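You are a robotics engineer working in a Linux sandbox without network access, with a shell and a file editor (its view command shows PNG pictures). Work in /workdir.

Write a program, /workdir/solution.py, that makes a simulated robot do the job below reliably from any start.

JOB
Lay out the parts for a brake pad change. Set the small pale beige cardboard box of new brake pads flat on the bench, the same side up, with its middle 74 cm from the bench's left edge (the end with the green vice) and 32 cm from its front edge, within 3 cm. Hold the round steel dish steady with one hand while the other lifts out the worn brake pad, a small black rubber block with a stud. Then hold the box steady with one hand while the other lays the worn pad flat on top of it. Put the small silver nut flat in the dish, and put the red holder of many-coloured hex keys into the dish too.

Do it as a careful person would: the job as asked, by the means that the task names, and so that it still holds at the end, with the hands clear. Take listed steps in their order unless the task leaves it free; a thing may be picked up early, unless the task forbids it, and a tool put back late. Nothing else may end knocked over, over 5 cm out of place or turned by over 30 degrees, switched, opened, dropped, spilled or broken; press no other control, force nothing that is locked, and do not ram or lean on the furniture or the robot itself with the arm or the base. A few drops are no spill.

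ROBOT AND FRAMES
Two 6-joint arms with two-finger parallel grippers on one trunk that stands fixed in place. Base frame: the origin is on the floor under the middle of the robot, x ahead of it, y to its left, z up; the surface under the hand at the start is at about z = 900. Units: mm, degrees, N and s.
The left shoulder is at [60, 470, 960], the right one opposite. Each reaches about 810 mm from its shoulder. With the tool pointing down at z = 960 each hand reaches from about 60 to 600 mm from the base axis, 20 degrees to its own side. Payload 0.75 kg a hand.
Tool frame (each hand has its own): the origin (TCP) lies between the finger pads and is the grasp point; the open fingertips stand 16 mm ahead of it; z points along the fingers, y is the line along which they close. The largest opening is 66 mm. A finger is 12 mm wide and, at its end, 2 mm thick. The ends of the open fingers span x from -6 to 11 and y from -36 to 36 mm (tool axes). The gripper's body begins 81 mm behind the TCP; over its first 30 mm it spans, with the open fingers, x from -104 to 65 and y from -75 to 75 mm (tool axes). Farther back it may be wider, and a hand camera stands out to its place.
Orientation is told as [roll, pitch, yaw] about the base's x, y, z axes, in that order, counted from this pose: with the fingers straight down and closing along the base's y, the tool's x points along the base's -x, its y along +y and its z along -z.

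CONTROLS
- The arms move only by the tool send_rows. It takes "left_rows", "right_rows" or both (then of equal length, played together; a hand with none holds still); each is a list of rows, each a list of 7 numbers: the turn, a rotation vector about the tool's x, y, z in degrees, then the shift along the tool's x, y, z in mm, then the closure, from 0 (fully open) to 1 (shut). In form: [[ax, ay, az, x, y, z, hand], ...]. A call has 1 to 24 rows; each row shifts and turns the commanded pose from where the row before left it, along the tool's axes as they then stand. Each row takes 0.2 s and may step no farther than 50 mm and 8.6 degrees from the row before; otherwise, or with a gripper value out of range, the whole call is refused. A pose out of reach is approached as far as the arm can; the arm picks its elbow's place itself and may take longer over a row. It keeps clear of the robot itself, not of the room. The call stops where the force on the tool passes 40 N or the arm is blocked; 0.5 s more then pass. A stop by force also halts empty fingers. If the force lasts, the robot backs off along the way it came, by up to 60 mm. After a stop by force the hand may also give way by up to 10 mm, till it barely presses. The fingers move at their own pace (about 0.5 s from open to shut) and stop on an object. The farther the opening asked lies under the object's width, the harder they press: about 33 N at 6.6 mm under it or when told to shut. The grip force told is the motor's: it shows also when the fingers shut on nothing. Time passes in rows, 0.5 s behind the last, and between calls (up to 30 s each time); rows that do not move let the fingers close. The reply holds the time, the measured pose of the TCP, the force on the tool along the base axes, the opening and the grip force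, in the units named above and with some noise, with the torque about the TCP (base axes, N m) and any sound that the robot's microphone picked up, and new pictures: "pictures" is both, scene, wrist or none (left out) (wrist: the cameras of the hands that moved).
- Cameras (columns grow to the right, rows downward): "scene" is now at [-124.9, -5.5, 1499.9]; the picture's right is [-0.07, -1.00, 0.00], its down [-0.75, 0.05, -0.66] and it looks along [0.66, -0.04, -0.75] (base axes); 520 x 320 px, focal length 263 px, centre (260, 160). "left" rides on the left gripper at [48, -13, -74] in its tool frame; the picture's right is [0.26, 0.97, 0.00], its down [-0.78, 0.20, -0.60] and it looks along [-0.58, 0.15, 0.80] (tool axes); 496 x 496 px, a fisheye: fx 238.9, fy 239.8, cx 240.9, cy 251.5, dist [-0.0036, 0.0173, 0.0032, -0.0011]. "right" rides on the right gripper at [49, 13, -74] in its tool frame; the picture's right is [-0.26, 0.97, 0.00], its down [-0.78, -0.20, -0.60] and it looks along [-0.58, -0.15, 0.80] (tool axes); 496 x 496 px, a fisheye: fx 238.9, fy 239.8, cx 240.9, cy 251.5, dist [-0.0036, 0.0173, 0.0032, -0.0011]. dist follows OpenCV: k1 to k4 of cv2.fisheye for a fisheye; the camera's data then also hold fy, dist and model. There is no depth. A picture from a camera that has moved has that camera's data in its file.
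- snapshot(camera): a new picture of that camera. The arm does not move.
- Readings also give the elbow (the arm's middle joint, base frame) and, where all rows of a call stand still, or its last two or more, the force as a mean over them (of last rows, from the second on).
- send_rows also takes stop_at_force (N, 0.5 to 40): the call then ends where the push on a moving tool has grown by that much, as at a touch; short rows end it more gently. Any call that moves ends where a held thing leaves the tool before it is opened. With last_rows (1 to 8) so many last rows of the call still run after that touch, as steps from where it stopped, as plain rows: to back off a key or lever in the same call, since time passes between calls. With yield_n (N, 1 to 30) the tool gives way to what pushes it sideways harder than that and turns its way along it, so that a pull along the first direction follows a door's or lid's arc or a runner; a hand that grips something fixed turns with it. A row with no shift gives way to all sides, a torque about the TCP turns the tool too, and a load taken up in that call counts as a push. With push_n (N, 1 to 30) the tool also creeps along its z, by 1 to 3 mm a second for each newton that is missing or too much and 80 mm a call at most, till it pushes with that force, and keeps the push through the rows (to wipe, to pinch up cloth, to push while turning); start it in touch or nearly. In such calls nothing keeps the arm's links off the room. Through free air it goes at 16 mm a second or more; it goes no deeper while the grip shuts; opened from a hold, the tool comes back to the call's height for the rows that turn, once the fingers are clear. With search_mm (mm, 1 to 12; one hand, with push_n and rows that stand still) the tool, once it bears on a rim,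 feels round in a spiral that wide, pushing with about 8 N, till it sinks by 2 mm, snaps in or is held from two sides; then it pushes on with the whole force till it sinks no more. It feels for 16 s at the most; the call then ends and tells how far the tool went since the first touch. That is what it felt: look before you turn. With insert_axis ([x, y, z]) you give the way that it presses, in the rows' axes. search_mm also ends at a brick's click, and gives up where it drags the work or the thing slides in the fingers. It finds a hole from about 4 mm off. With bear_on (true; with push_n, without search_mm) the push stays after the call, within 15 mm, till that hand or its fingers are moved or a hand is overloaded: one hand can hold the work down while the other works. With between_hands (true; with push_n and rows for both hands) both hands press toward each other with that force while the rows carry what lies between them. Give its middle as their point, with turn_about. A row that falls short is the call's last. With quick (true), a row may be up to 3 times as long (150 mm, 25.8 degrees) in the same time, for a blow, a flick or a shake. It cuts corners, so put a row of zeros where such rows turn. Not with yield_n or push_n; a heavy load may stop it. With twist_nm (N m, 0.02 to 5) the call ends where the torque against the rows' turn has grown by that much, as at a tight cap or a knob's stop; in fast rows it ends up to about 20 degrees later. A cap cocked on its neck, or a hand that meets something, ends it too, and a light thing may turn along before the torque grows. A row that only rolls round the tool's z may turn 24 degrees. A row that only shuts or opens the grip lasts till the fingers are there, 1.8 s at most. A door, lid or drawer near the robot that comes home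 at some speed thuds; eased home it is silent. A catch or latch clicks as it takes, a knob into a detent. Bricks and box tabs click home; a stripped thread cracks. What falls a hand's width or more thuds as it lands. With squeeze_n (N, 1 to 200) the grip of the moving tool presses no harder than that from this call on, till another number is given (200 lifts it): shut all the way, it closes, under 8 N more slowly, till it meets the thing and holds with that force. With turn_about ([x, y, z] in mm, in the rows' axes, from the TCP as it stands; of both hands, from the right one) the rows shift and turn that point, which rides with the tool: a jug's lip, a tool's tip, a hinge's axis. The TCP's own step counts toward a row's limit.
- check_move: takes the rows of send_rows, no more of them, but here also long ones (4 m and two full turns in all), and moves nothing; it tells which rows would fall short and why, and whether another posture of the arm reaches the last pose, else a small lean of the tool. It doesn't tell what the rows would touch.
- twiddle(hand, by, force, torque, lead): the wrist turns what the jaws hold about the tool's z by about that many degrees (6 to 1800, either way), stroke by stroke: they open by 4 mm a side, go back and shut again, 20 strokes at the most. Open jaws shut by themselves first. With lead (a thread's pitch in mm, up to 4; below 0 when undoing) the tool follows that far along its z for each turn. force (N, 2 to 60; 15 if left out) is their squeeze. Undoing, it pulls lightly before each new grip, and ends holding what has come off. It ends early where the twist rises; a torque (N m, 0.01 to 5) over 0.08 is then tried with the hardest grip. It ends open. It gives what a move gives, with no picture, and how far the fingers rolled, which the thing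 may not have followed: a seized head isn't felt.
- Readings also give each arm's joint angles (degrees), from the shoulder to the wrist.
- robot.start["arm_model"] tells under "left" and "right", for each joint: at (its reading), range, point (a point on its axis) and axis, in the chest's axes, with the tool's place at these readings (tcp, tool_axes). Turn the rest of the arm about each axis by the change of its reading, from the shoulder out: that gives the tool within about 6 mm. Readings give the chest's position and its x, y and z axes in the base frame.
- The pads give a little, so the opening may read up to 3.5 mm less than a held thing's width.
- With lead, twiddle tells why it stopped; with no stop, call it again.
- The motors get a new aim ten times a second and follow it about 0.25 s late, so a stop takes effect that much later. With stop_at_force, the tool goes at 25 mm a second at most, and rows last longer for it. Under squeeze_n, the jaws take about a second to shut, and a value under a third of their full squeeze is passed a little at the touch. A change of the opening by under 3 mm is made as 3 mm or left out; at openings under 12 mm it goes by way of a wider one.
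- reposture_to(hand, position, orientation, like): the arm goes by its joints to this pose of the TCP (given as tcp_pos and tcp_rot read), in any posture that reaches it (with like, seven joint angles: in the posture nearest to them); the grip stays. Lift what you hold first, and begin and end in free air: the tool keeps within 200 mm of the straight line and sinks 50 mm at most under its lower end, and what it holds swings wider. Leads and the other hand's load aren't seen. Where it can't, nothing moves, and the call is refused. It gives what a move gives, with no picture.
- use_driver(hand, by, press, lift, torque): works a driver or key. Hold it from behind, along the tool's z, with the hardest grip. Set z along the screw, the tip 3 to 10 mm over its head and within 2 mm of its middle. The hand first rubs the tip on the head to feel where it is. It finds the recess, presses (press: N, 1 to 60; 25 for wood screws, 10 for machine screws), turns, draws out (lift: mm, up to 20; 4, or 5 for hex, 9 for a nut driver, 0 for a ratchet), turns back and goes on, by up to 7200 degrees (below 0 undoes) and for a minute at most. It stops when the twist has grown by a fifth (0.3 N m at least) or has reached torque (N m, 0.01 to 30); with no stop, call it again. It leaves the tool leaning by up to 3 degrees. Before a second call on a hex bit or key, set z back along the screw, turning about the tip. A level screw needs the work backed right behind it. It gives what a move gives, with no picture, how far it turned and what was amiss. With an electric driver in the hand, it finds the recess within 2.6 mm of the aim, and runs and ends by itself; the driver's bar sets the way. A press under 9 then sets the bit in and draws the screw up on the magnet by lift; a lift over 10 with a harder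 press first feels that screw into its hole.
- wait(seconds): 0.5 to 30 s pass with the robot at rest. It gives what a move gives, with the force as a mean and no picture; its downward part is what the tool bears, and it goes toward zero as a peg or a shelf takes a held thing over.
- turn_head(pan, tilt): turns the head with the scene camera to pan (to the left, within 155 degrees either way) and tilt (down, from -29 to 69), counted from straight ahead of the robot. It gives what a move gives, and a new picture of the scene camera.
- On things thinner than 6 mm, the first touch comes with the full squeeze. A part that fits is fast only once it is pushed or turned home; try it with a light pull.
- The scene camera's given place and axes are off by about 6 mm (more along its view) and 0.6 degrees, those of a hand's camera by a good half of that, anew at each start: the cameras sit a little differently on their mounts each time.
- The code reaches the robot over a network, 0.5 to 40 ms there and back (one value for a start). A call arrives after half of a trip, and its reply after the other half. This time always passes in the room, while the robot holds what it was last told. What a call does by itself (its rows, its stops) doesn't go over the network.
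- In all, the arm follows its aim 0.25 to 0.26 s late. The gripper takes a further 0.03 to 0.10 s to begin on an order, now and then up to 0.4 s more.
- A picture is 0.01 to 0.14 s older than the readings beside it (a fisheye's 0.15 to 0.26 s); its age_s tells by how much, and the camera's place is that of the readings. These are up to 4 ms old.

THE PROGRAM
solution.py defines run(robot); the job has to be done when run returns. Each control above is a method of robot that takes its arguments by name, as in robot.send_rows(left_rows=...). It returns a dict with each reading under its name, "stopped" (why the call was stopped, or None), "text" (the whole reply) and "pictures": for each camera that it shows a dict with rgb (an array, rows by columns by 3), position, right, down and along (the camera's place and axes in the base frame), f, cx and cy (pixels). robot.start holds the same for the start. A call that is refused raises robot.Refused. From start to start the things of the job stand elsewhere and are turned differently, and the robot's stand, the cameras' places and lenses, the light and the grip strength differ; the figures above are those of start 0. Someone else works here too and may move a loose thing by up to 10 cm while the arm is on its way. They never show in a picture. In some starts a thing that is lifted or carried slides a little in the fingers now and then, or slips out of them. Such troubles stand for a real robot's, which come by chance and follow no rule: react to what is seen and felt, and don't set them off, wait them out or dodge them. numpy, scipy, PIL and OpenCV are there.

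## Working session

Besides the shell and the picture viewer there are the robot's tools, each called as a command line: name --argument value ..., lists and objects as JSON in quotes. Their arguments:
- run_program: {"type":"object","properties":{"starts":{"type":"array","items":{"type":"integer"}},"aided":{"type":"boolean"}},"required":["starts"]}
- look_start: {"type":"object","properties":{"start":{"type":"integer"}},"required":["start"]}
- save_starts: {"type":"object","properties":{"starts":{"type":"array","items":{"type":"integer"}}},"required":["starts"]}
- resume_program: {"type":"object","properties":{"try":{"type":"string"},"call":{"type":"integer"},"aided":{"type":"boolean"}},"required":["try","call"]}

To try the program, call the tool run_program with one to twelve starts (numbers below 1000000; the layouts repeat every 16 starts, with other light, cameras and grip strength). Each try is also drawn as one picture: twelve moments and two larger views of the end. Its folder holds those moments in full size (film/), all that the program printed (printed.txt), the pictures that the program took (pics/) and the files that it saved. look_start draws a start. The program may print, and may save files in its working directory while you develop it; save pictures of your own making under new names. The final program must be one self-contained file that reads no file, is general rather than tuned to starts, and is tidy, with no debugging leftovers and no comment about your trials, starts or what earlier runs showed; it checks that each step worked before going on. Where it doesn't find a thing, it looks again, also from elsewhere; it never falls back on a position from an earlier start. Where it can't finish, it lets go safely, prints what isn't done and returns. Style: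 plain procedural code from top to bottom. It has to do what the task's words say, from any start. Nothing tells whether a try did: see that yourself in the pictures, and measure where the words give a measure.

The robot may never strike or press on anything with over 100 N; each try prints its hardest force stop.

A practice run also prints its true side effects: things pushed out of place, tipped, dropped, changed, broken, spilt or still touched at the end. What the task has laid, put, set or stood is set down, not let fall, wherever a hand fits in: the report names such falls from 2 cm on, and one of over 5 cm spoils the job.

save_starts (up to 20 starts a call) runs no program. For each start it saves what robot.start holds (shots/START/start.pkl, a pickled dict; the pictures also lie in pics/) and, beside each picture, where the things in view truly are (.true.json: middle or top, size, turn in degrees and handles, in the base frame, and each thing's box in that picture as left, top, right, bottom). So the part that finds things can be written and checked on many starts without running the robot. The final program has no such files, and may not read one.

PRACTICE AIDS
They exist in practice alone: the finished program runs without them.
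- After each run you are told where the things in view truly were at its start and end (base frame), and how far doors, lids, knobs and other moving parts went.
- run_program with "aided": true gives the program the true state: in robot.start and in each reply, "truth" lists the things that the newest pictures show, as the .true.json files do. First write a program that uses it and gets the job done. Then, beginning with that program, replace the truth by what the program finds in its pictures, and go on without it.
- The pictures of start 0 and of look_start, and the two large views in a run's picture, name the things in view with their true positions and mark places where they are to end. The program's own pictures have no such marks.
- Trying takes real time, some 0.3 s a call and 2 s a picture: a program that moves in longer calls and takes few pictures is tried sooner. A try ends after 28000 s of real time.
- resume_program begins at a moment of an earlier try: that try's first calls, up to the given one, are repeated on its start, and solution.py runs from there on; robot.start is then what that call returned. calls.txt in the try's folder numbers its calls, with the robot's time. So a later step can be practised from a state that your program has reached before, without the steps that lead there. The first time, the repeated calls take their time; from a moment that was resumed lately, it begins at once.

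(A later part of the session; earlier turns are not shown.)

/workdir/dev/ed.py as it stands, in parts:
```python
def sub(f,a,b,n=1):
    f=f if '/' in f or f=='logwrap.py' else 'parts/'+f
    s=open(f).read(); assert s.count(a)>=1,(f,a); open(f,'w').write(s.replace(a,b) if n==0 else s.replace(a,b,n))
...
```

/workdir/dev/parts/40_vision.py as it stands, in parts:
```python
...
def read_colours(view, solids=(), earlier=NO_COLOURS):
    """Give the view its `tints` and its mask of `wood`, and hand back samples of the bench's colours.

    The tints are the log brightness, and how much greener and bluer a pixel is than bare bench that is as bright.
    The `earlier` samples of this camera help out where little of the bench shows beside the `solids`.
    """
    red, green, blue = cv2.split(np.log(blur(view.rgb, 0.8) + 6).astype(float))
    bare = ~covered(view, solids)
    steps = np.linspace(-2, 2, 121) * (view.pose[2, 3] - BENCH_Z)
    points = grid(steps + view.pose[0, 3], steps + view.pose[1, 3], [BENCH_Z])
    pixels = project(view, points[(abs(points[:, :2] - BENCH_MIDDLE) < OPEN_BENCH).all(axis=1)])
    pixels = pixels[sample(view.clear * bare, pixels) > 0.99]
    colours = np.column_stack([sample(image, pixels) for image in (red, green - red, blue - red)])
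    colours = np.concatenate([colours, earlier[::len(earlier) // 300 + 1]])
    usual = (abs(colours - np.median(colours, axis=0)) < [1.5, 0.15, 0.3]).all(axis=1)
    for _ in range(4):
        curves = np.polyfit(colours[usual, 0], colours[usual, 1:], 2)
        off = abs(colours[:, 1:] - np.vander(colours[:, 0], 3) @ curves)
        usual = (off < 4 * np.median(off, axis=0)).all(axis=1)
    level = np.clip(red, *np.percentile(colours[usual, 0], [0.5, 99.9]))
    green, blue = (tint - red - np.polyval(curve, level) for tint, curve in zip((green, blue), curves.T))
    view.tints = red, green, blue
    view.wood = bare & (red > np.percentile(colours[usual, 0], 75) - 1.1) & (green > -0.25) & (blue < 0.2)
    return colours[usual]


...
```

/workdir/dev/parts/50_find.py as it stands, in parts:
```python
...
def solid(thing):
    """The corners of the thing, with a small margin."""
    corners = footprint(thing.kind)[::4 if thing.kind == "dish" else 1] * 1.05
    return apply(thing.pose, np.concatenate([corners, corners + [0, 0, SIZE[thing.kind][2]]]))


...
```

```bash
cd /workdir/dev; cat parts/30_motion.py parts/60_plan.py
```

```text
# ---------------------------------------------------------------- moving the arms

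def new_hand(name, reply):
    """`grip` is the plan by which the hand holds something, and `load` the same if it has lifted it."""
    hand = SimpleNamespace(name=name, closure=0.0, lag=dict(LAG), off_axes=np.eye(3), off_place=np.zeros(3),
                           grip=None, load=None, colours=NO_COLOURS)
    take_readings(hand, reply)
    hand.command = hand.reading
    return hand


def take_readings(hand, reply):
    axes = turn("xyz", *reply[hand.name + "_tcp_rot"]) @ np.diag([-1.0, 1.0, -1.0])
    hand.reading = pose(axes, reply[hand.name + "_tcp_pos"])
    hand.width, hand.elbow = reply[hand.name + "_width"], np.array(reply[hand.name + "_elbow"])


def take_all_readings(w, reply):
    for hand in w.hands.values():
        take_readings(hand, reply)


def true_pose(hand):
    return pose(hand.reading[:3, :3] @ hand.off_axes, hand.reading[:3, 3] + hand.off_place)


def as_read(hand, T):
    """What the readings will say when the tool truly is at T."""
    return pose(T[:3, :3] @ hand.off_axes.T, T[:3, 3] - hand.off_place)


def holds(hand):
    """Whether the fingers are as far apart as the gripped thing is wide."""
    kind = hand.grip.kind
    return 1.5 < hand.width < 8 if kind == "dish" else -5 < hand.width - SIZE[kind][1] < 4


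def send(w, hand, commands, **options):
    """Command these poses, one a row. True if the arm took them all as they were meant."""
    for first in range(0, len(commands), 24):
        rows = []
        for command in commands[first:first + 24]:
            move, hand.command = np.linalg.inv(hand.command) @ command, command
            spin = Rotation.from_matrix(move[:3, :3]).as_rotvec(degrees=True)
            rows.append([float(v) for v in (*spin, *move[:3, 3], hand.closure)])
        reply = w.robot.send_rows(**{hand.name + "_rows": rows}, **options)
        take_all_readings(w, reply)
        why = reply["stopped"] or ""
        stopped = why or "as far as the arm can" in reply["text"]
        for each in w.hands.values():
            if stopped and each is hand or each.name + " hand" in why:
                each.command = each.reading
        for each in w.hands.values():
            if each.load and ("left the tool" in why and each.name + " hand" in why or not holds(each)):
                raise Slip(each)
        if stopped:
            return False
    return True


def sag(q, way):
    """The part of the joints' lag that comes with the arm's reach."""
    reach = UPPER_ARM * math.cos(math.radians(q[1])) + FOREARM * math.cos(math.radians(q[1] - q[2]))
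    return np.array([0, LAG_BY_REACH[way] * (reach - 450) / 100, 0, 0, 0, 0])


def lead(w, hand, path, step, touching):
    """Command the poses of `path`, leading each joint by its lag.

    In free air the lags are learnt anew from where the arm came to rest.
    """
    q = turned_at = joints(hand.name, hand.reading)
    lag = wrap(joints(hand.name, hand.command) - q)
    sense = np.zeros(6)
    commands, last = [hand.command], hand.reading
    for goal in path:
        for last in between(last, as_read(hand, goal), step, max(1.5, step / 5)):
            ahead = joints(hand.name, last)
            moves = abs(wrap(ahead - turned_at)) > LEAST_MOVE
            sense = np.where(moves, np.sign(wrap(ahead - turned_at)), sense)
            turned_at = np.where(moves, ahead, turned_at)
            for way in LAG:
                lag = np.where(sense == way, hand.lag[way] + sag(ahead, way), lag)
            if len(commands) == 1:
                commands += between(commands[-1], from_joints(hand.name, q + lag), 45, 8)
            commands += between(commands[-1], from_joints(hand.name, ahead + lag), 45, 8)
    done = send(w, hand, commands[1:] + commands[-1:] * 3)
    if done and not touching:
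        now = joints(hand.name, hand.reading)
        for way, old in hand.lag.items():
            lag = np.clip(wrap(joints(hand.name, hand.command) - now) - sag(now, way), LAG[-1] - 0.9, LAG[1] + 0.9)
            stuck = abs(wrap(now - q)) < 0.15
            learnt = np.where(stuck, old + way * np.clip(way * (lag - old), 0, 0.4), 0.4 * old + 0.6 * lag)
            hand.lag[way] = np.where(sense == way, learnt, old)
    return done


def miss(hand, T):
    """How far the fingertips are from their place in the pose T."""
    return apply(true_pose(hand), TIP) - apply(T, TIP)


def drive(w, hand, path, step, touching=False):
    """Move through the poses of `path`. False if the arm is held up.

    Near full stretch the joints' friction alone can stop the arm; it then goes on in longer steps.
    """
    for _ in range(4):
        if lead(w, hand, path, step, touching):
            return True
        nearest = np.argmin([np.linalg.norm(miss(hand, T)) for T in path])
        path, step = path[nearest:], min(2 * step, 40)
    return False


def settle(w, hand, T, slack=0.0):
    """Go to T and correct till the fingertips are there. False if something holds them off."""
    for attempt in range(6):
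        off, allowed = miss(hand, T), 1.5 + slack + 0.2 * attempt
        there = math.hypot(*off[:2]) < allowed and abs(off[2]) < allowed + 1
        if there and angle_between(true_pose(hand), T) < 2 + slack or not drive(w, hand, [T], 8):
            break
    if np.linalg.norm(miss(hand, T)) < 6 + slack:
        return True
    hand.lag = dict(LAG)
    return False


def set_opening(w, hand, width, squeeze=200):
    closure = float(np.clip(1 - width / FULL_OPENING, 0, 1))
    if closure != hand.closure or closure == 1:
        hand.closure = closure
        send(w, hand, [hand.command] * 3, squeeze_n=squeeze)


# ---------------------------------------------------------------- choosing how to take hold

def lattice(*ranges, spacing=14):
    return grid(*[np.linspace(low, high, math.ceil((high - low) / spacing) + 1) for low, high in ranges])


def gripper_points(opening):
    finger = np.concatenate([FINGER[:4] + part * (FINGER[4:] - FINGER[:4]) for part in np.linspace(0, 1, 10)])
    finger = finger + [0, opening / 2, 0]
    return np.concatenate([finger, finger * [1, -1, 1], *[lattice(*block) for block in GRIPPER_BLOCKS]])


def thing_points(kind):
    length, width, height = SIZE[kind]
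    return lattice((-length / 2, length / 2), (-width / 2, width / 2), (0, height), spacing=8)


def distance_to(thing, points):
    """How far the points are from the thing; of the dish, only the wall counts."""
    local = apply(np.linalg.inv(thing.pose), points)
    size = np.array(SIZE[thing.kind])
    if thing.kind == "dish":
        foot, wall = np.array([DISH_FLOOR_RADIUS + 1, DISH_FLOOR]), np.array([12.5, 27.0])
        off = np.stack([np.hypot(local[..., 0], local[..., 1]), local[..., 2]], axis=-1) - foot
        return np.linalg.norm(off - np.clip(off @ wall / (wall @ wall), -0.5, 1)[..., None] * wall, axis=-1) - 1.5
    beyond = abs(local - [0, 0, size[2] / 2]) - size / 2
    return np.linalg.norm(np.maximum(beyond, 0), axis=-1) + np.minimum(beyond.max(axis=-1), 0)


def clearance(w, points, ignored=()):
    gaps = [distance_to(thing, points).min(axis=-1) for kind, thing in w.things.items() if kind not in ignored]
    return np.min([np.full(points.shape[:-2], 100.0), *gaps], axis=0)


def crowding(gap, wanted):
    """What it costs to have less than the wanted gap; steeply more for next to none."""
    short = max(0.0, 1 - gap / wanted)
    return wanted * (short**2 + 3 * short**7) + 100 * (short > 0.93)


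def room_taken(T, opening):
    """The room that a gripper needs to come down to the pose T."""
    return cKDTree(np.concatenate([apply(raised(T, lift), gripper_points(opening)) for lift in (0, 25, 50)]))


def busy_room(w, hand):
    """The room that the other hand takes up while it holds something, or None."""
    for other in w.hands.values():
        if other is not hand and other.grip:
            return cKDTree(apply(true_pose(other), gripper_points(other.width)))
    return None


def awkwardness(w, hand, T, points, ignored, other):
    """What speaks against this pose: a long reach, a joint near its limit, a thing or the `other` gripper close by."""
    far = stretch(hand.name, T)
    if far > LONGEST_STRETCH:
        return math.inf
    _, _, _, roll, bend, twist = joints(hand.name, T)
    if not (25 < bend < 120 and abs(roll) < 100 and abs(twist) < 155):
        return math.inf
    body, points = points[:, 2] < -20, apply(T, points)
    cost = max(0.0, far - EASY_STRETCH)**2 / 100 + (abs(twist) / 90)**2 + crowding(clearance(w, points, ignored), 14)
    cost += crowding(points[body, 2].min() - BENCH_Z, 18) + crowding(WORK_DEPTH + 30 - points[:, 0].max(), 30)
    return cost + (crowding(other.query(points, distance_upper_bound=45)[0].min(), 45) if other else 0)


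def grip_pose(kind, place, azimuth, tilt, offset):
    """The tool around a thing that lies along `azimuth`, `offset` short of its middle."""
    height = GRIP[kind][0] + 4.5 * math.sin(math.radians(tilt))
    return hand_pose(place - offset * heading(azimuth) + [0, 0, height], azimuth, tilt)


def new_plan(hand, thing, T, opening, squeeze, cost, **more):
    """A way to grip: `grip` is the tool's pose on the thing, and `body` the thing in the tool's frame."""
    grip = np.linalg.inv(thing.pose) @ T
    return SimpleNamespace(hand=hand, kind=thing.kind, grip=grip, opening=opening, squeeze=squeeze, cost=cost,
                           body=apply(np.linalg.inv(grip), thing_points(thing.kind)), helper=None, **more)


def targets(w, kind):
    """Where the thing may be set down: its place, the way it lies there, and what speaks against that."""
    if kind == "box":
        return [(w.goal, azimuth, abs(wrap(azimuth - 90, 180)) / 10) for azimuth in range(0, 360, 5)]
    if kind == "pad":
        box = w.things["box"]
        right = heading(wrap(box.yaw + 90, 180) - 90)
        return [(box.place + shift * right + [0, 0, SIZE["box"][2]], azimuth,
                 (wrap(azimuth - box.yaw, 180) / 18)**2 + abs(shift - 15) / 5)
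                for shift in (15, 20, 25) for azimuth in range(20, 140, 5)]
    floor = w.things["dish"].place + [0, 0, DISH_FLOOR]
    if kind == "nut":
        across = bearing(SHOULDER["right"], floor) + 90
        return [(floor + 41 * heading(side), azimuth, abs(wrap(side - across, 180)) / 15)
                for side in range(0, 360, 30) for azimuth in range(0, 360, 20)]
    body = thing_points(kind)
    gaps = {azimuth: clearance(w, apply(pose(turn("z", azimuth), floor), body), [kind, "dish"])
            for azimuth in range(0, 360, 5)}
    return [(floor, azimuth, crowding(gap, 14)) for azimuth, gap in gaps.items()]


def plan_set_down(w, plan, places):
    """The least cost, and the tool's pose, for setting down on one of the `places` a thing that is held so."""
    points, other = gripper_points(min(SIZE[plan.kind][1] + RELEASE_GAP, plan.opening)), busy_room(w, plan.hand)
    best, best_pose = math.inf, None
    for lean in range(0, 28, 4) if plan.kind == "pad" else (0,):
        for place, azimuth, cost in sorted(places, key=lambda each: each[2]):
            if cost + lean / 2 < best:
                T = grip_pose(plan.kind, place, azimuth, plan.tilt + lean, plan.offset)
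                T = raised(T, place[2] - apply(T, plan.body)[:, 2].min())
                ignored = [plan.kind, "box"] if place[2] > BENCH_Z + DISH_FLOOR else [plan.kind]
                cost += lean / 2 + awkwardness(w, plan.hand, T, points, ignored, other)
                if cost < best:
                    best, best_pose = cost, T
    return best, best_pose


def plan_grip(w, kind):
    """The best way to take the thing, with a view to setting it down and, for the pad, to steadying the dish."""
    thing, (_, squeeze, openings, tilts, offsets) = w.things[kind], GRIP[kind]
    azimuths = range(0, 360, 15) if kind == "nut" else (thing.yaw, thing.yaw + 180)
    ignored = [kind, "box"] if thing.place[2] > BENCH_Z + DISH_FLOOR else [kind]
    hands = [w.hands["right"]] if kind == "pad" else [hand for hand in w.hands.values() if not hand.grip]
    plans = []
    for hand, opening, tilt, offset in itertools.product(hands, openings, tilts, offsets):
        if offset < 0 and tilt > 30:
            continue  # The finger would lean on the pad's stud.
        points = gripper_points(opening)
        poses = [grip_pose(kind, thing.place, azimuth, tilt, offset) for azimuth in azimuths]
        costs = [awkwardness(w, hand, T, points, ignored, None) for T in poses]
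        cost = min(costs) + abs(offset) / 6 + abs(tilt - 20) / 15 + openings[0] - opening
        plans.append(new_plan(hand, thing, poses[np.argmin(costs)], opening, squeeze, cost, tilt=tilt, offset=offset))
    best, places = math.inf, targets(w, kind)
    for plan in sorted(plans, key=lambda plan: plan.cost):
        if plan.cost < best:
            plan.cost += plan_set_down(w, plan, places)[0]
        if plan.cost < best and kind == "pad" and thing.place[2] == BENCH_Z + DISH_FLOOR:
            plan.helper = plan_hold(w, "dish", thing.pose @ plan.grip)
            plan.cost += plan.helper.cost
        best = min(best, plan.cost)
    return min(plans, key=lambda plan: plan.cost)


def plan_hold(w, kind, work):
    """The best way for the left hand to steady the dish or the box while the right one is at the pose `work`.

    A hold that the hand already has is `kept` unless another is much better.
    """
    thing, hand = w.things[kind], w.hands["left"]
    if kind == "dish":
        opening, squeeze = 34.0, 8
        poses = [hand_pose(thing.place + 69 * heading(side) + [0, 0, 31], side + 180, 22, roll)
                 for side in range(30, 240, 10) for roll in (90, -90)]
    else:
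        opening, squeeze = FULL_OPENING, 12
        along = wrap(thing.yaw + 90, 180) - 90
        poses = [grip_pose(kind, thing.place, along, tilt, 40) for tilt in range(25, 50, 4)]
    points, other = gripper_points(opening), room_taken(work, 30)
    holds_on = [(true_pose(hand), 0, True)] if hand.grip else []
    plans = [new_plan(hand, thing, T, opening, squeeze, extra + awkwardness(w, hand, T, points, [kind], other), kept=kept)
             for T, extra, kept in holds_on + [(T, 20 * len(holds_on), False) for T in poses]]
    return min(plans, key=lambda plan: plan.cost)


def waiting_pose(w, hand):
    """Where the right hand can keep the pad, out of the dish, while the left goes over to the box."""
    plan, dish, other = hand.load, w.things["dish"], busy_room(w, hand)
    points = np.concatenate([gripper_points(hand.width), plan.body])
    poses = [(grip_pose("pad", dish.place + far * heading(side) + [0, 0, CARRY_HEIGHT], azimuth, plan.tilt, plan.offset),
              abs(side + 50) / 30 + far / 20)
             for side in range(-150, -39, 15) for far in (120, 140, 160) for azimuth in (50, 70, 90)]
    return min(poses, key=lambda each: each[1] + awkwardness(w, hand, each[0], points, (), other))[0]


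# ---------------------------------------------------------------- ways across the bench

def within_reach(hand, T):
    """The pose, drawn toward the shoulder if it is too far."""
    wrist = T[:3, 3] - WRIST_TO_TCP * T[:3, 2] - SHOULDER[hand.name]
    most = math.sqrt((LONGEST_STRETCH + 1)**2 - wrist[2]**2)
    return shifted(T, wrist * [1, 1, 0] * min(0.0, most / math.hypot(*wrist[:2]) - 1))


def way_across(hand, A, B, bulge=0.0):
    """Poses from A to B that turn the hand the way its wrist allows; `bulge` bends the way sideways."""
    def twist(T):
        ahead = bearing(SHOULDER[hand.name], T[:3, 3])
        return ahead + wrap(bearing([0, 0], T[:2, 1]) - 90 - ahead)

    spin = twist(B) - twist(A)
    lean = Rotation.from_matrix(A[:3, :3].T @ turn("z", -spin) @ B[:3, :3]).as_rotvec()
    start, end = apply(A, TIP), apply(B, TIP)
    aside = bulge * heading(bearing(start, end) + 90)
    count = math.ceil(max((np.linalg.norm(end - start) + abs(bulge)) / 12, abs(spin) / 5, 1))
    way = []
    for part in np.linspace(0, 1, count + 1):
        axes = turn("z", spin * part) @ A[:3, :3] @ Rotation.from_rotvec(lean * part).as_matrix()
        way.append(pose(axes, start + (end - start) * part + aside * math.sin(math.pi * part) - axes @ TIP))
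    return way


def low_legs(w, hand, goal, spare):
    """A way for the load to above `goal` in level legs: low ones, and a higher one where something is in the way."""
    start, body = true_pose(hand), hand.load.body
    points, lifts = np.concatenate([gripper_points(hand.width), body]), np.arange(0, 72, 4)
    choices = []
    for bulge in (0,) if hand.load.kind == "pad" else (0, 60, -60):
        way = [raised(T, BENCH_Z + CARRY_HEIGHT - apply(T, body)[:, 2].min())
               for T in way_across(hand, start, goal, bulge)]
        needs = []
        for T in way:
            tight = clearance(w, apply(T, points) + np.outer(lifts, [0, 0, 1])[:, None]) < CARRY_GAP
            needs.append(max([ground(w, apply(T, body).mean(axis=0)) - BENCH_Z, *lifts[tight] + 4]))
        high = np.flatnonzero(np.convolve(needs, [1, 1, 1])[1:-1])
        first, last = (high[0], high[-1]) if len(high) else (0, 0)
        first, last = first if first > 2 else 0, last if last < len(way) - 3 else len(way) - 1
        legs = [[within_reach(hand, raised(T, lift + spare)) for T in leg] for leg, lift in
                ((way[:first + 1], 0), (way[first:last + 1], max(needs)), (way[last:], 0)) if len(leg) > 1]
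        astray = any(stretch(hand.name, raised(T, max(needs))) > EASY_STRETCH or apply(T, TIP) @ w.inward < w.front + 60
                     or apply(T, points)[:, 0].max() > WORK_DEPTH for T in way[2:-2])
        choices.append((len(way) + (last - first) * max(needs) / 15 + 1000 * (astray and bulge != 0), legs))
    return min(choices, key=lambda each: each[0])[1]
```

```bash
cd /workdir/dev; cat parts/70_steps.py
```

```text
# ---------------------------------------------------------------- looking

def hand_picture(w, hand):
    take_all_readings(w, w.robot.wait(seconds=0.5))
    view = new_view(w.robot.snapshot(camera=hand.name)["pictures"][hand.name])
    view.pose = true_pose(hand) @ hand.mount
    view.clear = unhidden(w, hand, view)
    hand.colours = read_colours(view, [solid(thing) for thing in w.things.values()], hand.colours)
    return view


def learn_offset(hand, reading, view):
    tool = view.pose @ np.linalg.inv(hand.mount)
    hand.off_axes, hand.off_place = reading[:3, :3].T @ tool[:3, :3], tool[:3, 3] - reading[:3, 3]
    hand.fixed_at = reading


def look(w, hand):
    """A picture of the hand's camera. It also sets right where the hand is thought to be."""
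    view = hand_picture(w, hand)
    fresh = (np.linalg.norm(hand.reading[:3, 3] - hand.fixed_at[:3, 3]) < 70
             and angle_between(hand.reading, hand.fixed_at) < 15)
    view.located = locate(view, w.grain, (9,) if fresh else (36, 12, 6))
    if view.located:
        learn_offset(hand, hand.reading, view)
    return view


def wide_look(w, hand):
    """A look from where the hand is or, if too little of the bench shows there, from higher up."""
    view = look(w, hand)
    if not view.located:
        drive(w, hand, [within_reach(hand, raised(true_pose(hand), 60))], 20)
        view = look(w, hand)
    return view


def survey(w):
    """Map the bench, measure its edges, and find the things."""
    for hand in w.hands.values():
        park(w, hand, 550)
    head_views = [new_view(w.robot.turn_head(pan=pan, tilt=50)["pictures"]["scene"]) for pan in (-5, 25)]
    for view in head_views:
        read_colours(view)
    hand_views, last = [], {}
    for hand in w.hands.values():
        for tip, azimuth, tilt in SURVEY[hand.name]:
            travel(w, hand, hand_pose(tip, azimuth, tilt))
            hand_views.append(hand_picture(w, hand))
            last[hand.name] = (hand.reading, hand_views[-1])
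        park(w, hand)
    head_views, hand_views = map_bench(head_views, hand_views)
    for name, (reading, view) in last.items():
        learn_offset(w.hands[name], reading, view)

    outward, front = find_edge(hand_views, 180 + np.arange(-8, 8.1, 0.25))
    leftward, left = find_edge(hand_views, [outward - 90])
    w.inward, w.front = -heading(outward), -front
    w.goal = w.inward * (w.front + GOAL_FROM_FRONT) + heading(leftward) * (left - GOAL_FROM_LEFT) + [0, 0, BENCH_Z]

    for kind in KINDS:
        thing = find(w, kind, hand_views)
        if thing:
            w.things[kind] = thing
    for view in head_views + hand_views:
        view.wood &= ~covered(view, [solid(thing) for thing in w.things.values()])
    w.grain = blend([grain_of(view) for view in head_views + hand_views])


def search(w, kind):
    """Look for the thing from one place after another, the nearest to where it last was first."""
    last = w.things.pop(kind, None)
    near = last.place if last else w.goal
    posts = [(hand, hand_pose((x, SIDE[hand.name] * y, 1040), -SIDE[hand.name] * azimuth, tilt))
             for hand in w.hands.values() if not hand.grip for x, y, azimuth, tilt in SEARCH_POSTS]
    for hand, T in sorted(posts, key=lambda post: apart(near, apply(post[1], [0, 0, 150]))):
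        thing = find(w, kind, [look_from(w, hand, T)])
        if thing:
            w.things[kind] = thing
            return
    w.anywhere.add(kind)
    raise Trouble(f"The {kind} is nowhere to be seen.")


def look_from(w, hand, T):
    make_room(w, hand)
    travel(w, hand, T)
    set_opening(w, hand, FULL_OPENING)
    return look(w, hand)


def relocate(w, hand, kind):
    """See where the thing has come to lie: first from where the hand is, then from elsewhere."""
    set_opening(w, hand, FULL_OPENING)
    if not update(w, kind, look(w, hand)):
        search(w, kind)


def update(w, kind, view):
    """Note where the view shows the thing, and move along what lies in or on it. False if it does not show it."""
    old = w.things[kind]
    new = recognise(w, old, view) or find(w, kind, [view], old.place)
    if new:
        w.things[kind] = new_thing(kind, *new.place, old.yaw + wrap(new.yaw - old.yaw, 180))
        for each in list(w.things.values()):
            if base_of(each.place) == kind:
                w.things[each.kind] = new_thing(each.kind, *each.place[:2] + (new.place - old.place)[:2],
                                                each.place[2], each.yaw)
    return new is not None


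# ---------------------------------------------------------------- handling

def travel(w, hand, T):
    """Take the empty hand to T, above all the things."""
    ends = [raised(end, max(0.0, TRAVEL_Z - apply(end, TIP)[2])) for end in (true_pose(hand), T)]
    way = [within_reach(hand, each) for each in way_across(hand, *ends)[::3] + [ends[1], T]]
    if not drive(w, hand, way, 40):
        raise Trouble(f"The {hand.name} arm is held up.")


def park(w, hand, aside=430):
    travel(w, hand, hand_pose((300, SIDE[hand.name] * aside, 1090)))


def make_room(w, hand):
    """Park the other hand, unless it has something to hold."""
    for other in w.hands.values():
        if other is not hand and not other.grip and abs(other.reading[1, 3]) < 400:
            park(w, other)


def rise(w, hand):
    top = min(55, TRAVEL_Z - apply(true_pose(hand), TIP)[2])
    if top > 0:
        drive(w, hand, [within_reach(hand, raised(true_pose(hand), lift)) for lift in (top / 4, top / 2, top)], 10)


def close_in(w, plan):
    """Bring the open fingers around the thing, looking at each stage. False if it is not where it was.

    A thing that did not show from close by, but has just been confirmed from higher up, is taken on trust.
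    """
    hand, kind = plan.hand, plan.kind
    make_room(w, hand)
    planned = w.things[kind]
    T = planned.pose @ plan.grip
    over = planned.place[2] + SIZE[kind][2] - apply(T, TIP)[2]
    travel(w, hand, within_reach(hand, raised(T, over + 50)))
    set_opening(w, hand, plan.opening)
    confirmed = kind in w.confirmed
    w.confirmed.discard(kind)
    for looking, lift in ((wide_look, over + 14), (look, 3)):
        view = looking(w, hand)
        if base_of(planned.place) in w.things:
            update(w, base_of(planned.place), view)
        if not update(w, kind, view) and not confirmed:
            rise(w, hand)
            relocate(w, hand, kind)
            if apart(w.things[kind].place, planned.place) < 8:
                w.confirmed.add(kind)
            return False
        thing = w.things[kind]
        if np.linalg.norm(thing.place - planned.place) > 12 or abs(thing.yaw - planned.yaw) > 8:
            return False
        T = thing.pose @ plan.grip
        if not settle(w, hand, within_reach(hand, raised(T, lift))):
            return False
    return drive(w, hand, [raised(T, -2.5 if kind in ("pad", "nut") else 0)], 4, touching=True)


def grasp(w, plan):
    """Grip the thing as planned. False, with the hand open and drawn up, if that did not work."""
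    hand = plan.hand
    if plan.cost > 260:
        raise Trouble(f"No hand can get at the {plan.kind}.")
    if not close_in(w, plan):
        rise(w, hand)
        return False
    hand.grip = plan
    set_opening(w, hand, 0, plan.squeeze)
    if not holds(hand):
        let_go(w, hand)
    return hand.grip is not None


def let_go(w, hand):
    """Open the fingers, no wider than there is room for, and draw the hand up."""
    plan, load = hand.grip, hand.load
    hand.grip = hand.load = None
    if load:
        T = true_pose(hand) @ np.linalg.inv(load.grip)
        w.things[load.kind] = new_thing(load.kind, *T[:2, 3], ground(w, T[:3, 3]), bearing([0, 0], T[:2, 0]))
    if plan:
        set_opening(w, hand, min(plan.opening, SIZE[plan.kind][1] + RELEASE_GAP) if load else plan.opening)
        rise(w, hand)


def pick_up(w, kind):
    """Grip the thing in order to lift it, and hand back the hand that has it."""
    for _ in range(6):
        plan = plan_grip(w, kind)
        if plan.helper and not plan.helper.kept:
            make_room(w, plan.helper.hand)
            let_go(w, plan.helper.hand)
            if not grasp(w, plan.helper):
                continue
        if grasp(w, plan):
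            hand, thing = plan.hand, w.things.pop(kind)
            plan.body = plan.body + true_pose(hand)[2, :3] * min(0.0, 3 - miss(hand, thing.pose @ plan.grip)[2])
            hand.load = plan
            w.anywhere.add(kind)
            return hand
    raise Trouble(f"The {kind} could not be gripped.")


def carry(w, hand, T):
    """Carry the load to above the pose T; higher, if something holds it up."""
    for spare in (0, 12, 24):
        if all(settle(w, hand, leg[0], 2.5) and drive(w, hand, leg[1:], 14) and np.linalg.norm(miss(hand, leg[-1])) < 20
               for leg in low_legs(w, hand, T, spare)):
            return
    raise Trouble(f"The {hand.name} arm is held up.")


def set_down_pose(w, plan):
    _, T = plan_set_down(w, plan, targets(w, plan.kind))
    if T is None:
        raise Trouble(f"The place for the {plan.kind} is out of reach.")
    return T


def set_down(w, hand):
    """Carry the load to its place and lower it till it stands."""
    base = BASE_FOR.get(hand.load.kind)
    for _ in range(3):
        T = set_down_pose(w, hand.load)
        carry(w, hand, T)
        view = look(w, hand)
        if base:
            planned = w.things[base].place
            update(w, base, view)
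            T = shifted(T, w.things[base].place - planned)
            if apart(w.things[base].place, planned) > 12:
                continue
        if settle(w, hand, within_reach(hand, raised(T, max(9, miss(hand, T)[2] - 8)))):
            settle(w, hand, raised(T, 9))
        # A load that has slid down in the fingers stands before the hand has come all the way.
        if math.hypot(*miss(hand, T)[:2]) < 8 and miss(hand, T)[2] < 25:
            drive(w, hand, [raised(T, -4)], 3, touching=True)
            return
    raise Trouble(f"The {hand.load.kind} cannot be lowered to its place.")


def steady_box(w, hand):
    """Let the left hand go over from the dish to the box, while this hand keeps the pad out of the way."""
    carry(w, hand, waiting_pose(w, hand))
    let_go(w, w.hands["left"])
    for _ in range(5):
        if box_in_place(w) and grasp(w, plan_hold(w, "box", set_down_pose(w, hand.load))):
            return
    raise Trouble("The box could not be held.")


def free_hands(w):
    """Lower what is still being carried onto what is under it, and let go of everything."""
    for hand in sorted(w.hands.values(), key=lambda hand: not hand.load):
        if hand.load:
            body = apply(true_pose(hand), hand.load.body)
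            with contextlib.suppress(Slip):
                drive(w, hand, [raised(true_pose(hand), ground(w, body.mean(axis=0)) - body[:, 2].min() - 3)], 4, True)
        let_go(w, hand)


# ---------------------------------------------------------------- the job

def lies_right(w, kind, slack=0):
    """Whether the thing was last seen where it is to end."""
    if kind not in w.things or base_of(w.things[kind].place) != BASE_FOR.get(kind):
        return False
    place = w.things[kind].place
    if kind == "box":
        return apart(place, w.goal) < 10 + slack
    if kind == "pad":
        along, across, _ = abs(apply(np.linalg.inv(w.things["box"].pose), place))
        return along < 38 + slack and across < 13 + slack
    off_middle = apart(place, w.things["dish"].place)
    return abs(off_middle - 42) < 14 + slack if kind == "nut" else off_middle < 15 + slack


def box_in_place(w):
    """See to it that the box is in its place, also if it has been moved since it was set there."""
    return lies_right(w, "box", 6) or move(w, "box")


def move(w, kind):
    """Take the thing to its place, and see whether it lies there."""
    for each in ("dish", "box", kind):
        if each not in w.things:
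            search(w, each)
    if kind != "pad" and lies_right(w, kind):
        return True
    if kind == "pad" and not box_in_place(w):
        return False
    hand = pick_up(w, kind)
    try:
        if kind == "pad":
            steady_box(w, hand)
        set_down(w, hand)
        laid = True
    except Slip as slip:
        if slip.hand is not hand:
            raise
        print(slip)
        laid = kind != "pad"
    let_go(w, hand)
    if kind == "pad":
        free_hands(w)
    relocate(w, hand, kind)
    return laid and lies_right(w, kind)


def inspect(w):
    """Look everything over from above, and hand back what is not in its place any more."""
    middle = (w.things["dish"].place + w.things["box"].place) / 2
    view = look_from(w, w.hands["left"], hand_pose(middle + [-25, 25, 125], -45, 20))
    for kind in KINDS:
        update(w, kind, view)
    return [kind for kind in STEPS if not lies_right(w, kind, 6)]


def run(robot):
    w = SimpleNamespace(robot=robot, hands={name: new_hand(name, robot.start) for name in SIDE}, things={},
                        anywhere=set(), confirmed=set(), grain=None)
    for hand in w.hands.values():
        hand.mount = camera_mount(hand, robot.start["pictures"][hand.name])
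    undone = list(STEPS)
    for _ in range(16):
        try:
            if w.grain is None:
                survey(w)
            if move(w, undone[0]):
                undone = undone[1:] or inspect(w)
        except (Trouble, robot.Refused) as trouble:
            print(trouble)
            free_hands(w)
            w.things.pop(undone[0], None)
        if not undone:
            break
    with contextlib.suppress(Trouble):
        for hand in w.hands.values():
            park(w, hand)
    print("Not done: " + "; ".join(STEPS[kind] for kind in undone) if undone else "All parts are laid out.")
```

```bash
cd /workdir/dev; cat build.sh; cat logwrap.py; echo ------; cat lib.py; echo -----; cat k7.py; echo ----; cat k8.py; echo ---; cat k9.py; echo ---; cat k5.py
```

```text
cd /workdir/dev; if [ "$1" = final ]; then cat parts/*.py > ../solution.py; else cat parts/*.py logwrap.py > ../solution.py; fi; python3 -m py_compile ../solution.py && wc -l ../solution.py


import pickle as _pickle, time as _time, traceback as _tb
np.set_printoptions(suppress=True,linewidth=200,precision=1)
_NAME={'box':'brake pad box','dish':'steel parts dish','pad':'worn brake block','nut':'nut','keys':'hex key set'}
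_out=open('trace.txt','w'); _depth=[0]; _L=[None]; _truth={}; _views=[]
_print=print
def _p(*a): _print(f'{len(_L[0].log)-1:4d}','  '*_depth[0],*a,file=_out,flush=True)
class _Log:
    def __init__(s,robot):
        s._r=robot; s.start=robot.start; s.Refused=robot.Refused; s.log=[('start',{},robot.start)]
    def __getattr__(s,n):
        f=getattr(s._r,n)
        def g(**kw):
            r=f(**kw); s.log.append((n,kw,r))
            if r.get('pictures') and r.get('truth'):
                _truth.clear()
                for t in r['truth']: _truth[t['name']]=t
            if r.get('stopped'): _p('!! STOP',n,r['stopped'][:200])
            for l in r['text'].split('\n'):
                if 'as far as' in l or 'sound' in l or 'heard' in l: _p('!!',l[:260])
            return r
        return g
def _desc(t):
    if t is None: return 'None'
    s='%s %.1f %.1f %.1f yaw %.1f'%(t.kind,*t.place,t.yaw); q=_truth.get(_NAME[t.kind])
    if q: s+=' | true %s yaw %s tilt %s z %s'%(q['centre'][:2],q['yaw'],q.get('tilt'),q.get('foot_top_z'))
    return s
def _tip(T):
    z=T[:3,2]; return '%s az %.0f tilt %.0f tw %.0f'%(apply(T,TIP),math.degrees(math.atan2(z[1],z[0])),math.degrees(math.acos(-z[2])),bearing([0,0],T[:2,1])-90)
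def _wrap(name,pre=None,post=None):
    if name not in globals(): return
    f=globals()[name]
    def g(*a,**k):
        if pre: _p(name,pre(*a,**k)); _depth[0]+=1
        n=len(_L[0].log); t=_time.process_time()
        try: r=f(*a,**k)
        finally:
            if pre: _depth[0]-=1
        if post:
            s=post(r,len(_L[0].log)-n,*a,**k); t=_time.process_time()-t
            if s is not None: _p(name,'->',s,'(%.0fs)'%t if t>2.5 else '')
        return r
    globals()[name]=g
_sc=[0]
_wrap('rated',None,lambda r,n,*a:_sc.__setitem__(0,r[0]))
_wrap('recognise',None,lambda r,n,w,t,*a:'%.2f %s'%(_sc[0],_desc(r) if r else 'no '+_desc(t)))
_wrap('find',None,lambda r,n,w,kind,*a,**k:'%s %s %s'%(kind,np.round([x[0]*100 for x in w.found[:3]]),_desc(r)))
_loc=[0]
_wrap('locate',None,lambda r,n,*a:_loc.__setitem__(0,r))
def _looked(v,n,w,h):
    _views.append((len(_L[0].log)-1,h.name,v.pose,h.mount,h.width,dict(w.things),dict(_truth),{k:SimpleNamespace(name=k,reading=x.reading,off_axes=x.off_axes,off_place=x.off_place,width=x.width,elbow=x.elbow,load=x.load and SimpleNamespace(kind=x.load.kind,grip=x.load.grip,body=x.load.body)) for k,x in w.hands.items()}))
    return '%s %s off %s %s tip %s'%(h.name,'' if _loc[0] else 'NOT LOCATED',h.off_place,Rotation.from_matrix(h.off_axes).as_rotvec(degrees=True),apply(true_pose(h),TIP))
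_wrap('look',None,_looked)
_wrap('settle',None,lambda r,n,w,h,T,*a:'%s%d calls miss %s stretch %.0f'%('' if r else 'FAILED ',n,miss(h,T),stretch(h.name,T)))
_wrap('drive',None,lambda r,n,w,h,path,*a,**k:'touch miss %s F %s'%(miss(h,path[-1]),_L[0].log[-1][2][h.name+'_contact_force']) if k.get('touching') else None)
_wrap('set_opening',None,lambda r,n,w,h,width,*a:'%s %.0f: %.1f force %s'%(h.name,width,h.width,_L[0].log[-1][2].get(h.name+'_grip_force')) if n else None)

_wrap('low_legs',None,lambda r,n,w,h,*a:[(len(l),round(apply(l[0],h.load.body)[:,2].min()-900)) for l in r])
_wrap('inspect',lambda w:'',lambda r,n,w:r)
_wrap('free_hands',None,lambda r,n,w:n or None)
_wrap('carry',lambda w,h,T:_tip(T),lambda r,n,w,h,T:'width %.1f tip %s'%(h.width,apply(true_pose(h),TIP)))
_wrap('map_bench',None,lambda r,n,*a:'%d %d'%(len(r[0]),len(r[1])))
_wrap('find_edge',None,lambda r,n,*a:np.array(r))
_wrap('survey',lambda w:'',lambda r,n,w:'goal %s'%w.goal)
_wrap('close_in',lambda w,p:'%s %s cost %.1f %s offset %s open %s'%(p.kind,p.hand.name,p.cost,_tip(w.things[p.kind].pose@p.grip),getattr(p,'offset',''),p.opening),lambda r,n,*a:None if r else 'False')
_wrap('set_down',lambda w,h,*a:h.load.kind)

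_wrap('search',lambda w,k,*a:k)
_wrap('relocate',lambda w,h,k,*a:k)
_wrap('lies_right',None,lambda r,n,w,k,*a:None if r==(n<0) and k not in w.anywhere else (k,bool(r)))
_moves=[]; _drive=lead
def lead(w,h,path,*a,**k):
    q0=joints(h.name,h.reading); c0=joints(h.name,h.command); lag={s:v.copy() for s,v in h.lag.items()}
    r=_drive(w,h,path,*a,**k)
    _moves.append(dict(call=len(_L[0].log)-1,hand=h.name,q0=q0,c0=c0,path=[joints(h.name,as_read(h,T)) for T in path],q=joints(h.name,h.reading),c=joints(h.name,h.command),lag=lag,ok=r,touch=a[1],load=h.load and h.load.kind,miss=miss(h,path[-1])))
    return r
_pics=[]
_wrap('hand_picture',None,lambda v,n,w,h:_pics.append((len(_L[0].log)-1,h.name,v,h.mount,h.width,dict(_truth))) if w.grain is None else None)
_w=[None]
_wrap('take_all_readings',None,lambda r,n,w,*a:_w.__setitem__(0,w))
def print(*a): _p('PRINT',*a); _print(*a)
_run=run
def run(robot):
    L=_L[0]=_Log(robot)
    try: _run(L)
    except Exception as e: _p(_tb.format_exc()); print('CRASH',repr(e)[:100])
    finally:
        _pickle.dump(L.log,open('log.pkl','wb'))
        w=_w[0]; _pickle.dump((_views,getattr(w,'grain',None),getattr(w,'inward',None),getattr(w,'front',None)),open('views.pkl','wb'))
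        _pickle.dump([(c,n,v.pose,m,wd,t) for c,n,v,m,wd,t in _pics],open('survey.pkl','wb')); _pickle.dump(_moves,open('moves.pkl','wb')); _out.close()
------
import glob, pickle, os
_src=''.join(open(f).read() for f in sorted(glob.glob('/workdir/dev/parts/*.py')))
exec(compile(_src,'solution','exec'))
np.set_printoptions(suppress=True,linewidth=200,precision=2)
def load(run): return pickle.load(open(f'/workdir/runs/{run}/log.pkl','rb'))
def logged(run): return dict(each_look(run))
def each_look(run,skip=lambda call:False):
    """world and views of a run: dict call -> (view, w)"""
    L=load(run); V,grain,inward,front=pickle.load(open(f'/workdir/runs/{run}/views.pkl','rb'))
    out={}; cols=dict(surveyed(run)[1].cols) if os.path.exists(f'/workdir/runs/{run}/survey.pkl') else {}
    for call,name,P,mount,width,things,truth,*rest in V:
        if skip(call): continue
        v=new_view(L[call][2]['pictures'][name]); v.pose=P
        hands=rest[0] if rest else None
        w=SimpleNamespace(things=dict(things),grain=grain,inward=inward,front=front,hands=hands,truth=truth,anywhere=set(SIZE))
        if not hands:
            T=P@np.linalg.inv(mount); w.hands={name:SimpleNamespace(name=name,reading=T,off_axes=np.eye(3),off_place=np.zeros(3),width=width)}
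        for k,x in w.hands.items():
            if not hasattr(x,'elbow'): x.elbow=np.array(L[call-1][2][k+'_elbow']); x.load=None
        h=w.hands[name]; h.mount=mount; v.clear=unhidden(w,h,v); cols[name]=read_colours(v,[solid(t) for t in things.values()],cols.get(name,NO_COLOURS)); v.n=len(cols[name])
        yield call,(v,w,h)
def draw(v,things,scale=2,cols=((0,255,0),(255,0,255),(0,255,255),(255,255,0),(255,0,0))):
    im=cv2.resize(np.clip(255*(v.rgb/255)**0.7,0,255).astype(np.uint8),None,fx=scale,fy=scale,interpolation=cv2.INTER_CUBIC)
    for t,c in zip(things,cols*5):
        if t is None: continue
        pts,_=outlines(t.kind,np.append(t.place,t.yaw)[None],v.pose[:3,3])
        for p in project(v,pts[0]): cv2.circle(im,tuple(np.int32((p+.5)*scale-.5)),1,c,-1)
    return im
def save(name,im): cv2.imwrite(name,im[...,::-1])
NAME={'box':'brake pad box','dish':'steel parts dish','pad':'worn brake block','nut':'nut','keys':'hex key set'}
def surveyed(run):
    L=load(run); S=pickle.load(open(f'/workdir/runs/{run}/survey.pkl','rb')); _,grain,inward,front=pickle.load(open(f'/workdir/runs/{run}/views.pkl','rb'))
    views=[]; truth={}; cols={}
    for call,name,P,mount,width,t in S:
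        v=new_view(L[call][2]['pictures'][name]); v.pose=P; truth.update(t)
        h=SimpleNamespace(name=name,reading=P@np.linalg.inv(mount),off_axes=np.eye(3),off_place=np.zeros(3),width=width,load=None)
        v.clear=unhidden(SimpleNamespace(hands={name:h}),h,v); cols[name]=read_colours(v,(),cols.get(name,NO_COLOURS)); views.append(v)
    return views,SimpleNamespace(things={},inward=inward,front=front,anywhere=set(),truth=truth,cols=cols)
-----
import sys,glob,os
if sys.argv[1]=='old': from lib_v16 import *
else: from lib import *
out={}
for d in sorted(glob.glob('/workdir/runs/01[4-9]*')):
    run=os.path.basename(d)
    pass
    for call,(v,w,h) in each_look(run,lambda c:run in('016_start21','016_start31') and 70<c<520):
        if run in('016_start21','016_start31') and 70<call<520: continue
        for kind,t in w.things.items():
            q=w.truth.get(NAME[kind])
            if not q: continue
            c=np.array(q['centre'][:2])-(heading(q['yaw']+90)[:2]*10 if kind=='pad' else 0)
            if np.linalg.norm(c-t.place[:2])>12: continue
            tip=apply(true_pose(h),TIP)
            if apart(tip,t.place)>(85 if kind=='dish' else 55) : continue
            ready=sights(w,[v],kind,t.place[2]); sc,*spot=rated(kind,np.append(t.place,t.yaw),ready)
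            out[run,call,kind]=(sc,np.array(spot[:2])-c,t.place[2],h.name,bool(h.load),tip[2])
pickle.dump(out,open('/tmp/rec_%s.pkl'%sys.argv[1],'wb'))
----
import pickle,numpy as np,collections
A,B=[pickle.load(open(f'/tmp/rec_{n}.pkl','rb')) for n in ('old','new')]
G=collections.defaultdict(list)
for k in B:
    if k in A: G[k[2],int(B[k][2]),B[k][4]].append(k)
for g,ks in sorted(G.items()):
    a,b=[np.array([D[k][0] for k in ks]) for D in (A,B)]; ea,eb=[np.array([np.linalg.norm(D[k][1]) for k in ks]) for D in (A,B)]
    print(g,len(ks),'old',np.percentile(a,[0,5,25,50]).round(2),'new',np.percentile(b,[0,5,25,50]).round(2),'err old',np.percentile(ea,[50,95,100]).round(1),'new',np.percentile(eb,[50,95,100]).round(1))
    print('     worst',' '.join('%s:%d %.2f>%.2f'%(k[0][1:3]+'_'+k[0][9:],k[1],A[k][0],B[k][0]) for k in sorted(ks,key=lambda k:B[k][0])[:5]))
---
import sys
if sys.argv[1]=='old': from lib_v16 import *
else: from lib import *
import collections
for d in sorted(glob.glob('/workdir/runs/01[56]*')):
    run=os.path.basename(d) if sys.argv[1]!='old' else d.split('/')[-1]
    if run in ('016_start31','016_start3','016_start4','016_start10','016_start7'): continue
    L=load(run); views,w0=surveyed(run)
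    S=pickle.load(open(f'/workdir/runs/{run}/survey.pkl','rb'))
    s=''
    for call,(v,w,h) in each_look(run,lambda c:run=='016_start21' and 40<c<520):
        if sys.argv[1]=='old': without_things(v,w.things.values())
        P=v.pose.copy(); ok=locate(v,w.grain,(9,)); s+='.' if not ok else str(min(9,int(np.linalg.norm(v.pose[:3,3]-P[:3,3]))))
    print(run,s,flush=True)
---
from lib import *
import sys
cols=[]
for a in sys.argv[1:]:
    kind,run,c=a.split(':'); run='0'+run.replace('_','_start')
    v,w,h=dict(each_look(run,lambda k:not int(c)-60<k<=int(c)))[int(c)]; t=w.things.get(kind)
    r=sights(w,[v],kind,t.place[2]); sc,*s=rated(kind,np.append(t.place,t.yaw),r); s=np.array(s)
    print(a,round(sc,2),s,*((likeness('nut',s[None],r,1.5),stands_alone(s,r)) if kind=='nut' else ()))
    im=draw(v,[t,new_thing(kind,*s)],1); cv2.putText(im,a,(2,490),0,.5,(0,255,255))
    q=np.dstack([np.uint8(np.clip((cue(v,kind)+.5)/4.5*255,0,255)*(0.5+0.5*r[0].clear))]*3)
    cols.append(np.vstack([im,q]))
save('/tmp/m.png',np.hstack(cols))
```

```bash
cd /workdir/dev; cp -r parts parts_v17; cp /tmp/rec_new.pkl /tmp/rec_old.pkl; cat > /tmp/e.py <<'EOF'
from ed import *
sub('40_vision.py','''    colours = np.concatenate([colours, earlier[::len(earlier) // 300 + 1]])
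''','''    colours = np.concatenate([colours[::len(colours) // 3000 + 1], earlier[::len(earlier) // 1500 + 1]])
''')
sub('70_steps.py','''    hand.colours = read_colours(view, [solid(thing) for thing in w.things.values()], hand.colours)
''','''    colours = read_colours(view, [solid(thing) for thing in w.things.values()], hand.colours)
    if w.grain is None:
        hand.colours = colours
''')
EOF
cat ed.py; PYTHONPATH=. python3 /tmp/e.py
sed -i 's/cols\[name\]=read_colours(v,\[solid(t) for t in things.values()\],cols.get(name,NO_COLOURS)); v.n=len(cols\[name\])/v.n=len(read_colours(v,[solid(t) for t in things.values()],cols.get(name,NO_COLOURS)))/' lib.py
export OMP_NUM_THREADS=1 OPENBLAS_NUM_THREADS=1; time python3 k7.py new; python3 k8.py
```

```text
def sub(f,a,b,n=1):
    f=f if '/' in f or f=='logwrap.py' else 'parts/'+f
    s=open(f).read(); assert s.count(a)>=1,(f,a); open(f,'w').write(s.replace(a,b) if n==0 else s.replace(a,b,n))
def cut(f,a,b,new):
    f=f if '/' in f or f=='logwrap.py' else 'parts/'+f
    s=open(f).read(); i=s.index(a); j=s.index(b,i+1) if b else len(s); open(f,'w').write(s[:i]+new+s[j:])
('box', 900, False) 129 old [0.7  0.83 0.91 0.96] new [0.53 0.65 0.91 0.96] err old [2.9 5.6 7.9] new [2.9 5.9 8.2]
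     worst 16_21:600 0.79>0.53 16_29:125 0.83>0.62 15_4:100 0.77>0.62 16_4:105 0.86>0.63 16_30:100 0.87>0.63
('box', 900, True) 19 old [0.63 0.71 0.88 0.9 ] new [0.6  0.6  0.65 0.72] err old [ 4.1 14.8 34.7] new [ 5.2 28.6 45.2]
     worst 16_29:115 0.89>0.60 16_21:590 0.88>0.60 16_4:93 0.93>0.61 15_3:98 0.89>0.62 16_10:106 0.87>0.65
('dish', 900, False) 166 old [0.23 0.39 0.88 0.93] new [0.23 0.39 0.88 0.94] err old [2.7 5.8 8.7] new [2.6 5.9 8.3]
     worst 15_3:134 0.23>0.23 16_29:148 0.30>0.30 15_11:128 0.31>0.31 16_3:138 0.33>0.34 15_4:127 0.35>0.35
('dish', 900, True) 38 old [0.16 0.19 0.21 0.66] new [0.16 0.18 0.21 0.64] err old [2.6 4.6 9.2] new [2.6 5.4 9.5]
     worst 15_3:125 0.16>0.16 16_4:122 0.19>0.17 15_7:146 0.21>0.18 16_7:120 0.19>0.19 15_6:120 0.24>0.19
('keys', 900, False) 48 old [0.54 0.7  0.82 0.86] new [0.54 0.71 0.83 0.86] err old [3.  7.5 9.8] new [3.  7.6 9.7]
     worst 14_1:162 0.54>0.54 16_4:140 0.66>0.67 15_4:133 0.55>0.68 14_1:181 0.77>0.77 16_21:646 0.78>0.79
('keys', 914, False) 19 old [0.8  0.81 0.87 0.88] new [0.79 0.82 0.87 0.88] err old [2.3 4.5 6.2] new [2.2 4.5 9.5]
     worst 16_3:164 0.87>0.79 14_1:198 0.88>0.82 15_4:190 0.81>0.85 15_9:160 0.86>0.86 15_6:155 0.87>0.87
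('nut', 900, False) 59 old [0.26 0.8  0.85 0.91] new [0.27 0.8  0.85 0.91] err old [2.6 4.5 4.9] new [2.6 4.5 5. ]
     worst 16_30:59 0.26>0.27 16_10:145 0.77>0.77 16_10:137 0.80>0.80 16_10:154 0.80>0.80 16_10:162 0.80>0.80
('nut', 914, False) 39 old [0.69 0.91 0.96 0.98] new [0.71 0.92 0.96 0.98] err old [2.2 4.1 4.4] new [2.2 4.2 4.5]
     worst 16_29:188 0.69>0.71 16_30:152 0.81>0.84 16_3:138 0.95>0.93 15_6:129 0.94>0.94 16_16:137 0.95>0.95
('nut', 914, True) 19 old [0. 0. 0. 0.] new [0. 0. 0. 0.] err old [6.5 9.1 9.2] new [6.5 9.1 9.1]
     worst 14_1:189 0.00>0.00 14_2:149 0.00>0.00 15_10:216 0.00>0.00 15_11:147 0.00>0.00 15_3:171 0.00>0.00
('pad', 914, False) 45 old [0.49 0.77 0.89 0.94] new [0.5  0.77 0.89 0.94] err old [ 3.4  9.2 14.2] new [ 3.4  9.2 14.2]
     worst 15_10:74 0.49>0.50 15_3:65 0.75>0.72 15_6:64 0.76>0.77 16_7:64 0.78>0.78 15_7:64 0.79>0.79
('pad', 932, False) 21 old [0.66 0.89 0.95 0.97] new [0.66 0.89 0.95 0.97] err old [ 3.4  7.8 13.6] new [ 3.4  7.8 13.6]
     worst 15_7:130 0.66>0.66 15_3:193 0.89>0.89 15_8:133 0.93>0.93 16_30:100 0.94>0.94 15_4:100 0.95>0.95
real	2m14.911s
user	2m12.033s
sys	0m2.739s
```

```bash
cd /workdir/dev; export OMP_NUM_THREADS=1 OPENBLAS_NUM_THREADS=1; python3 k5.py box:16_29:115 box:16_21:600 box:15_8:122 box:16_4:93
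```

```text
box:16_29:115 0.6 [547.37  61.45 900.    97.76]
box:16_21:600 0.53 [552.75  63.2  900.    95.66]
box:15_8:122 0.86 [555.13 -33.92 900.   128.14]
box:16_4:93 0.61 [555.95  62.04 900.   100.44]
```

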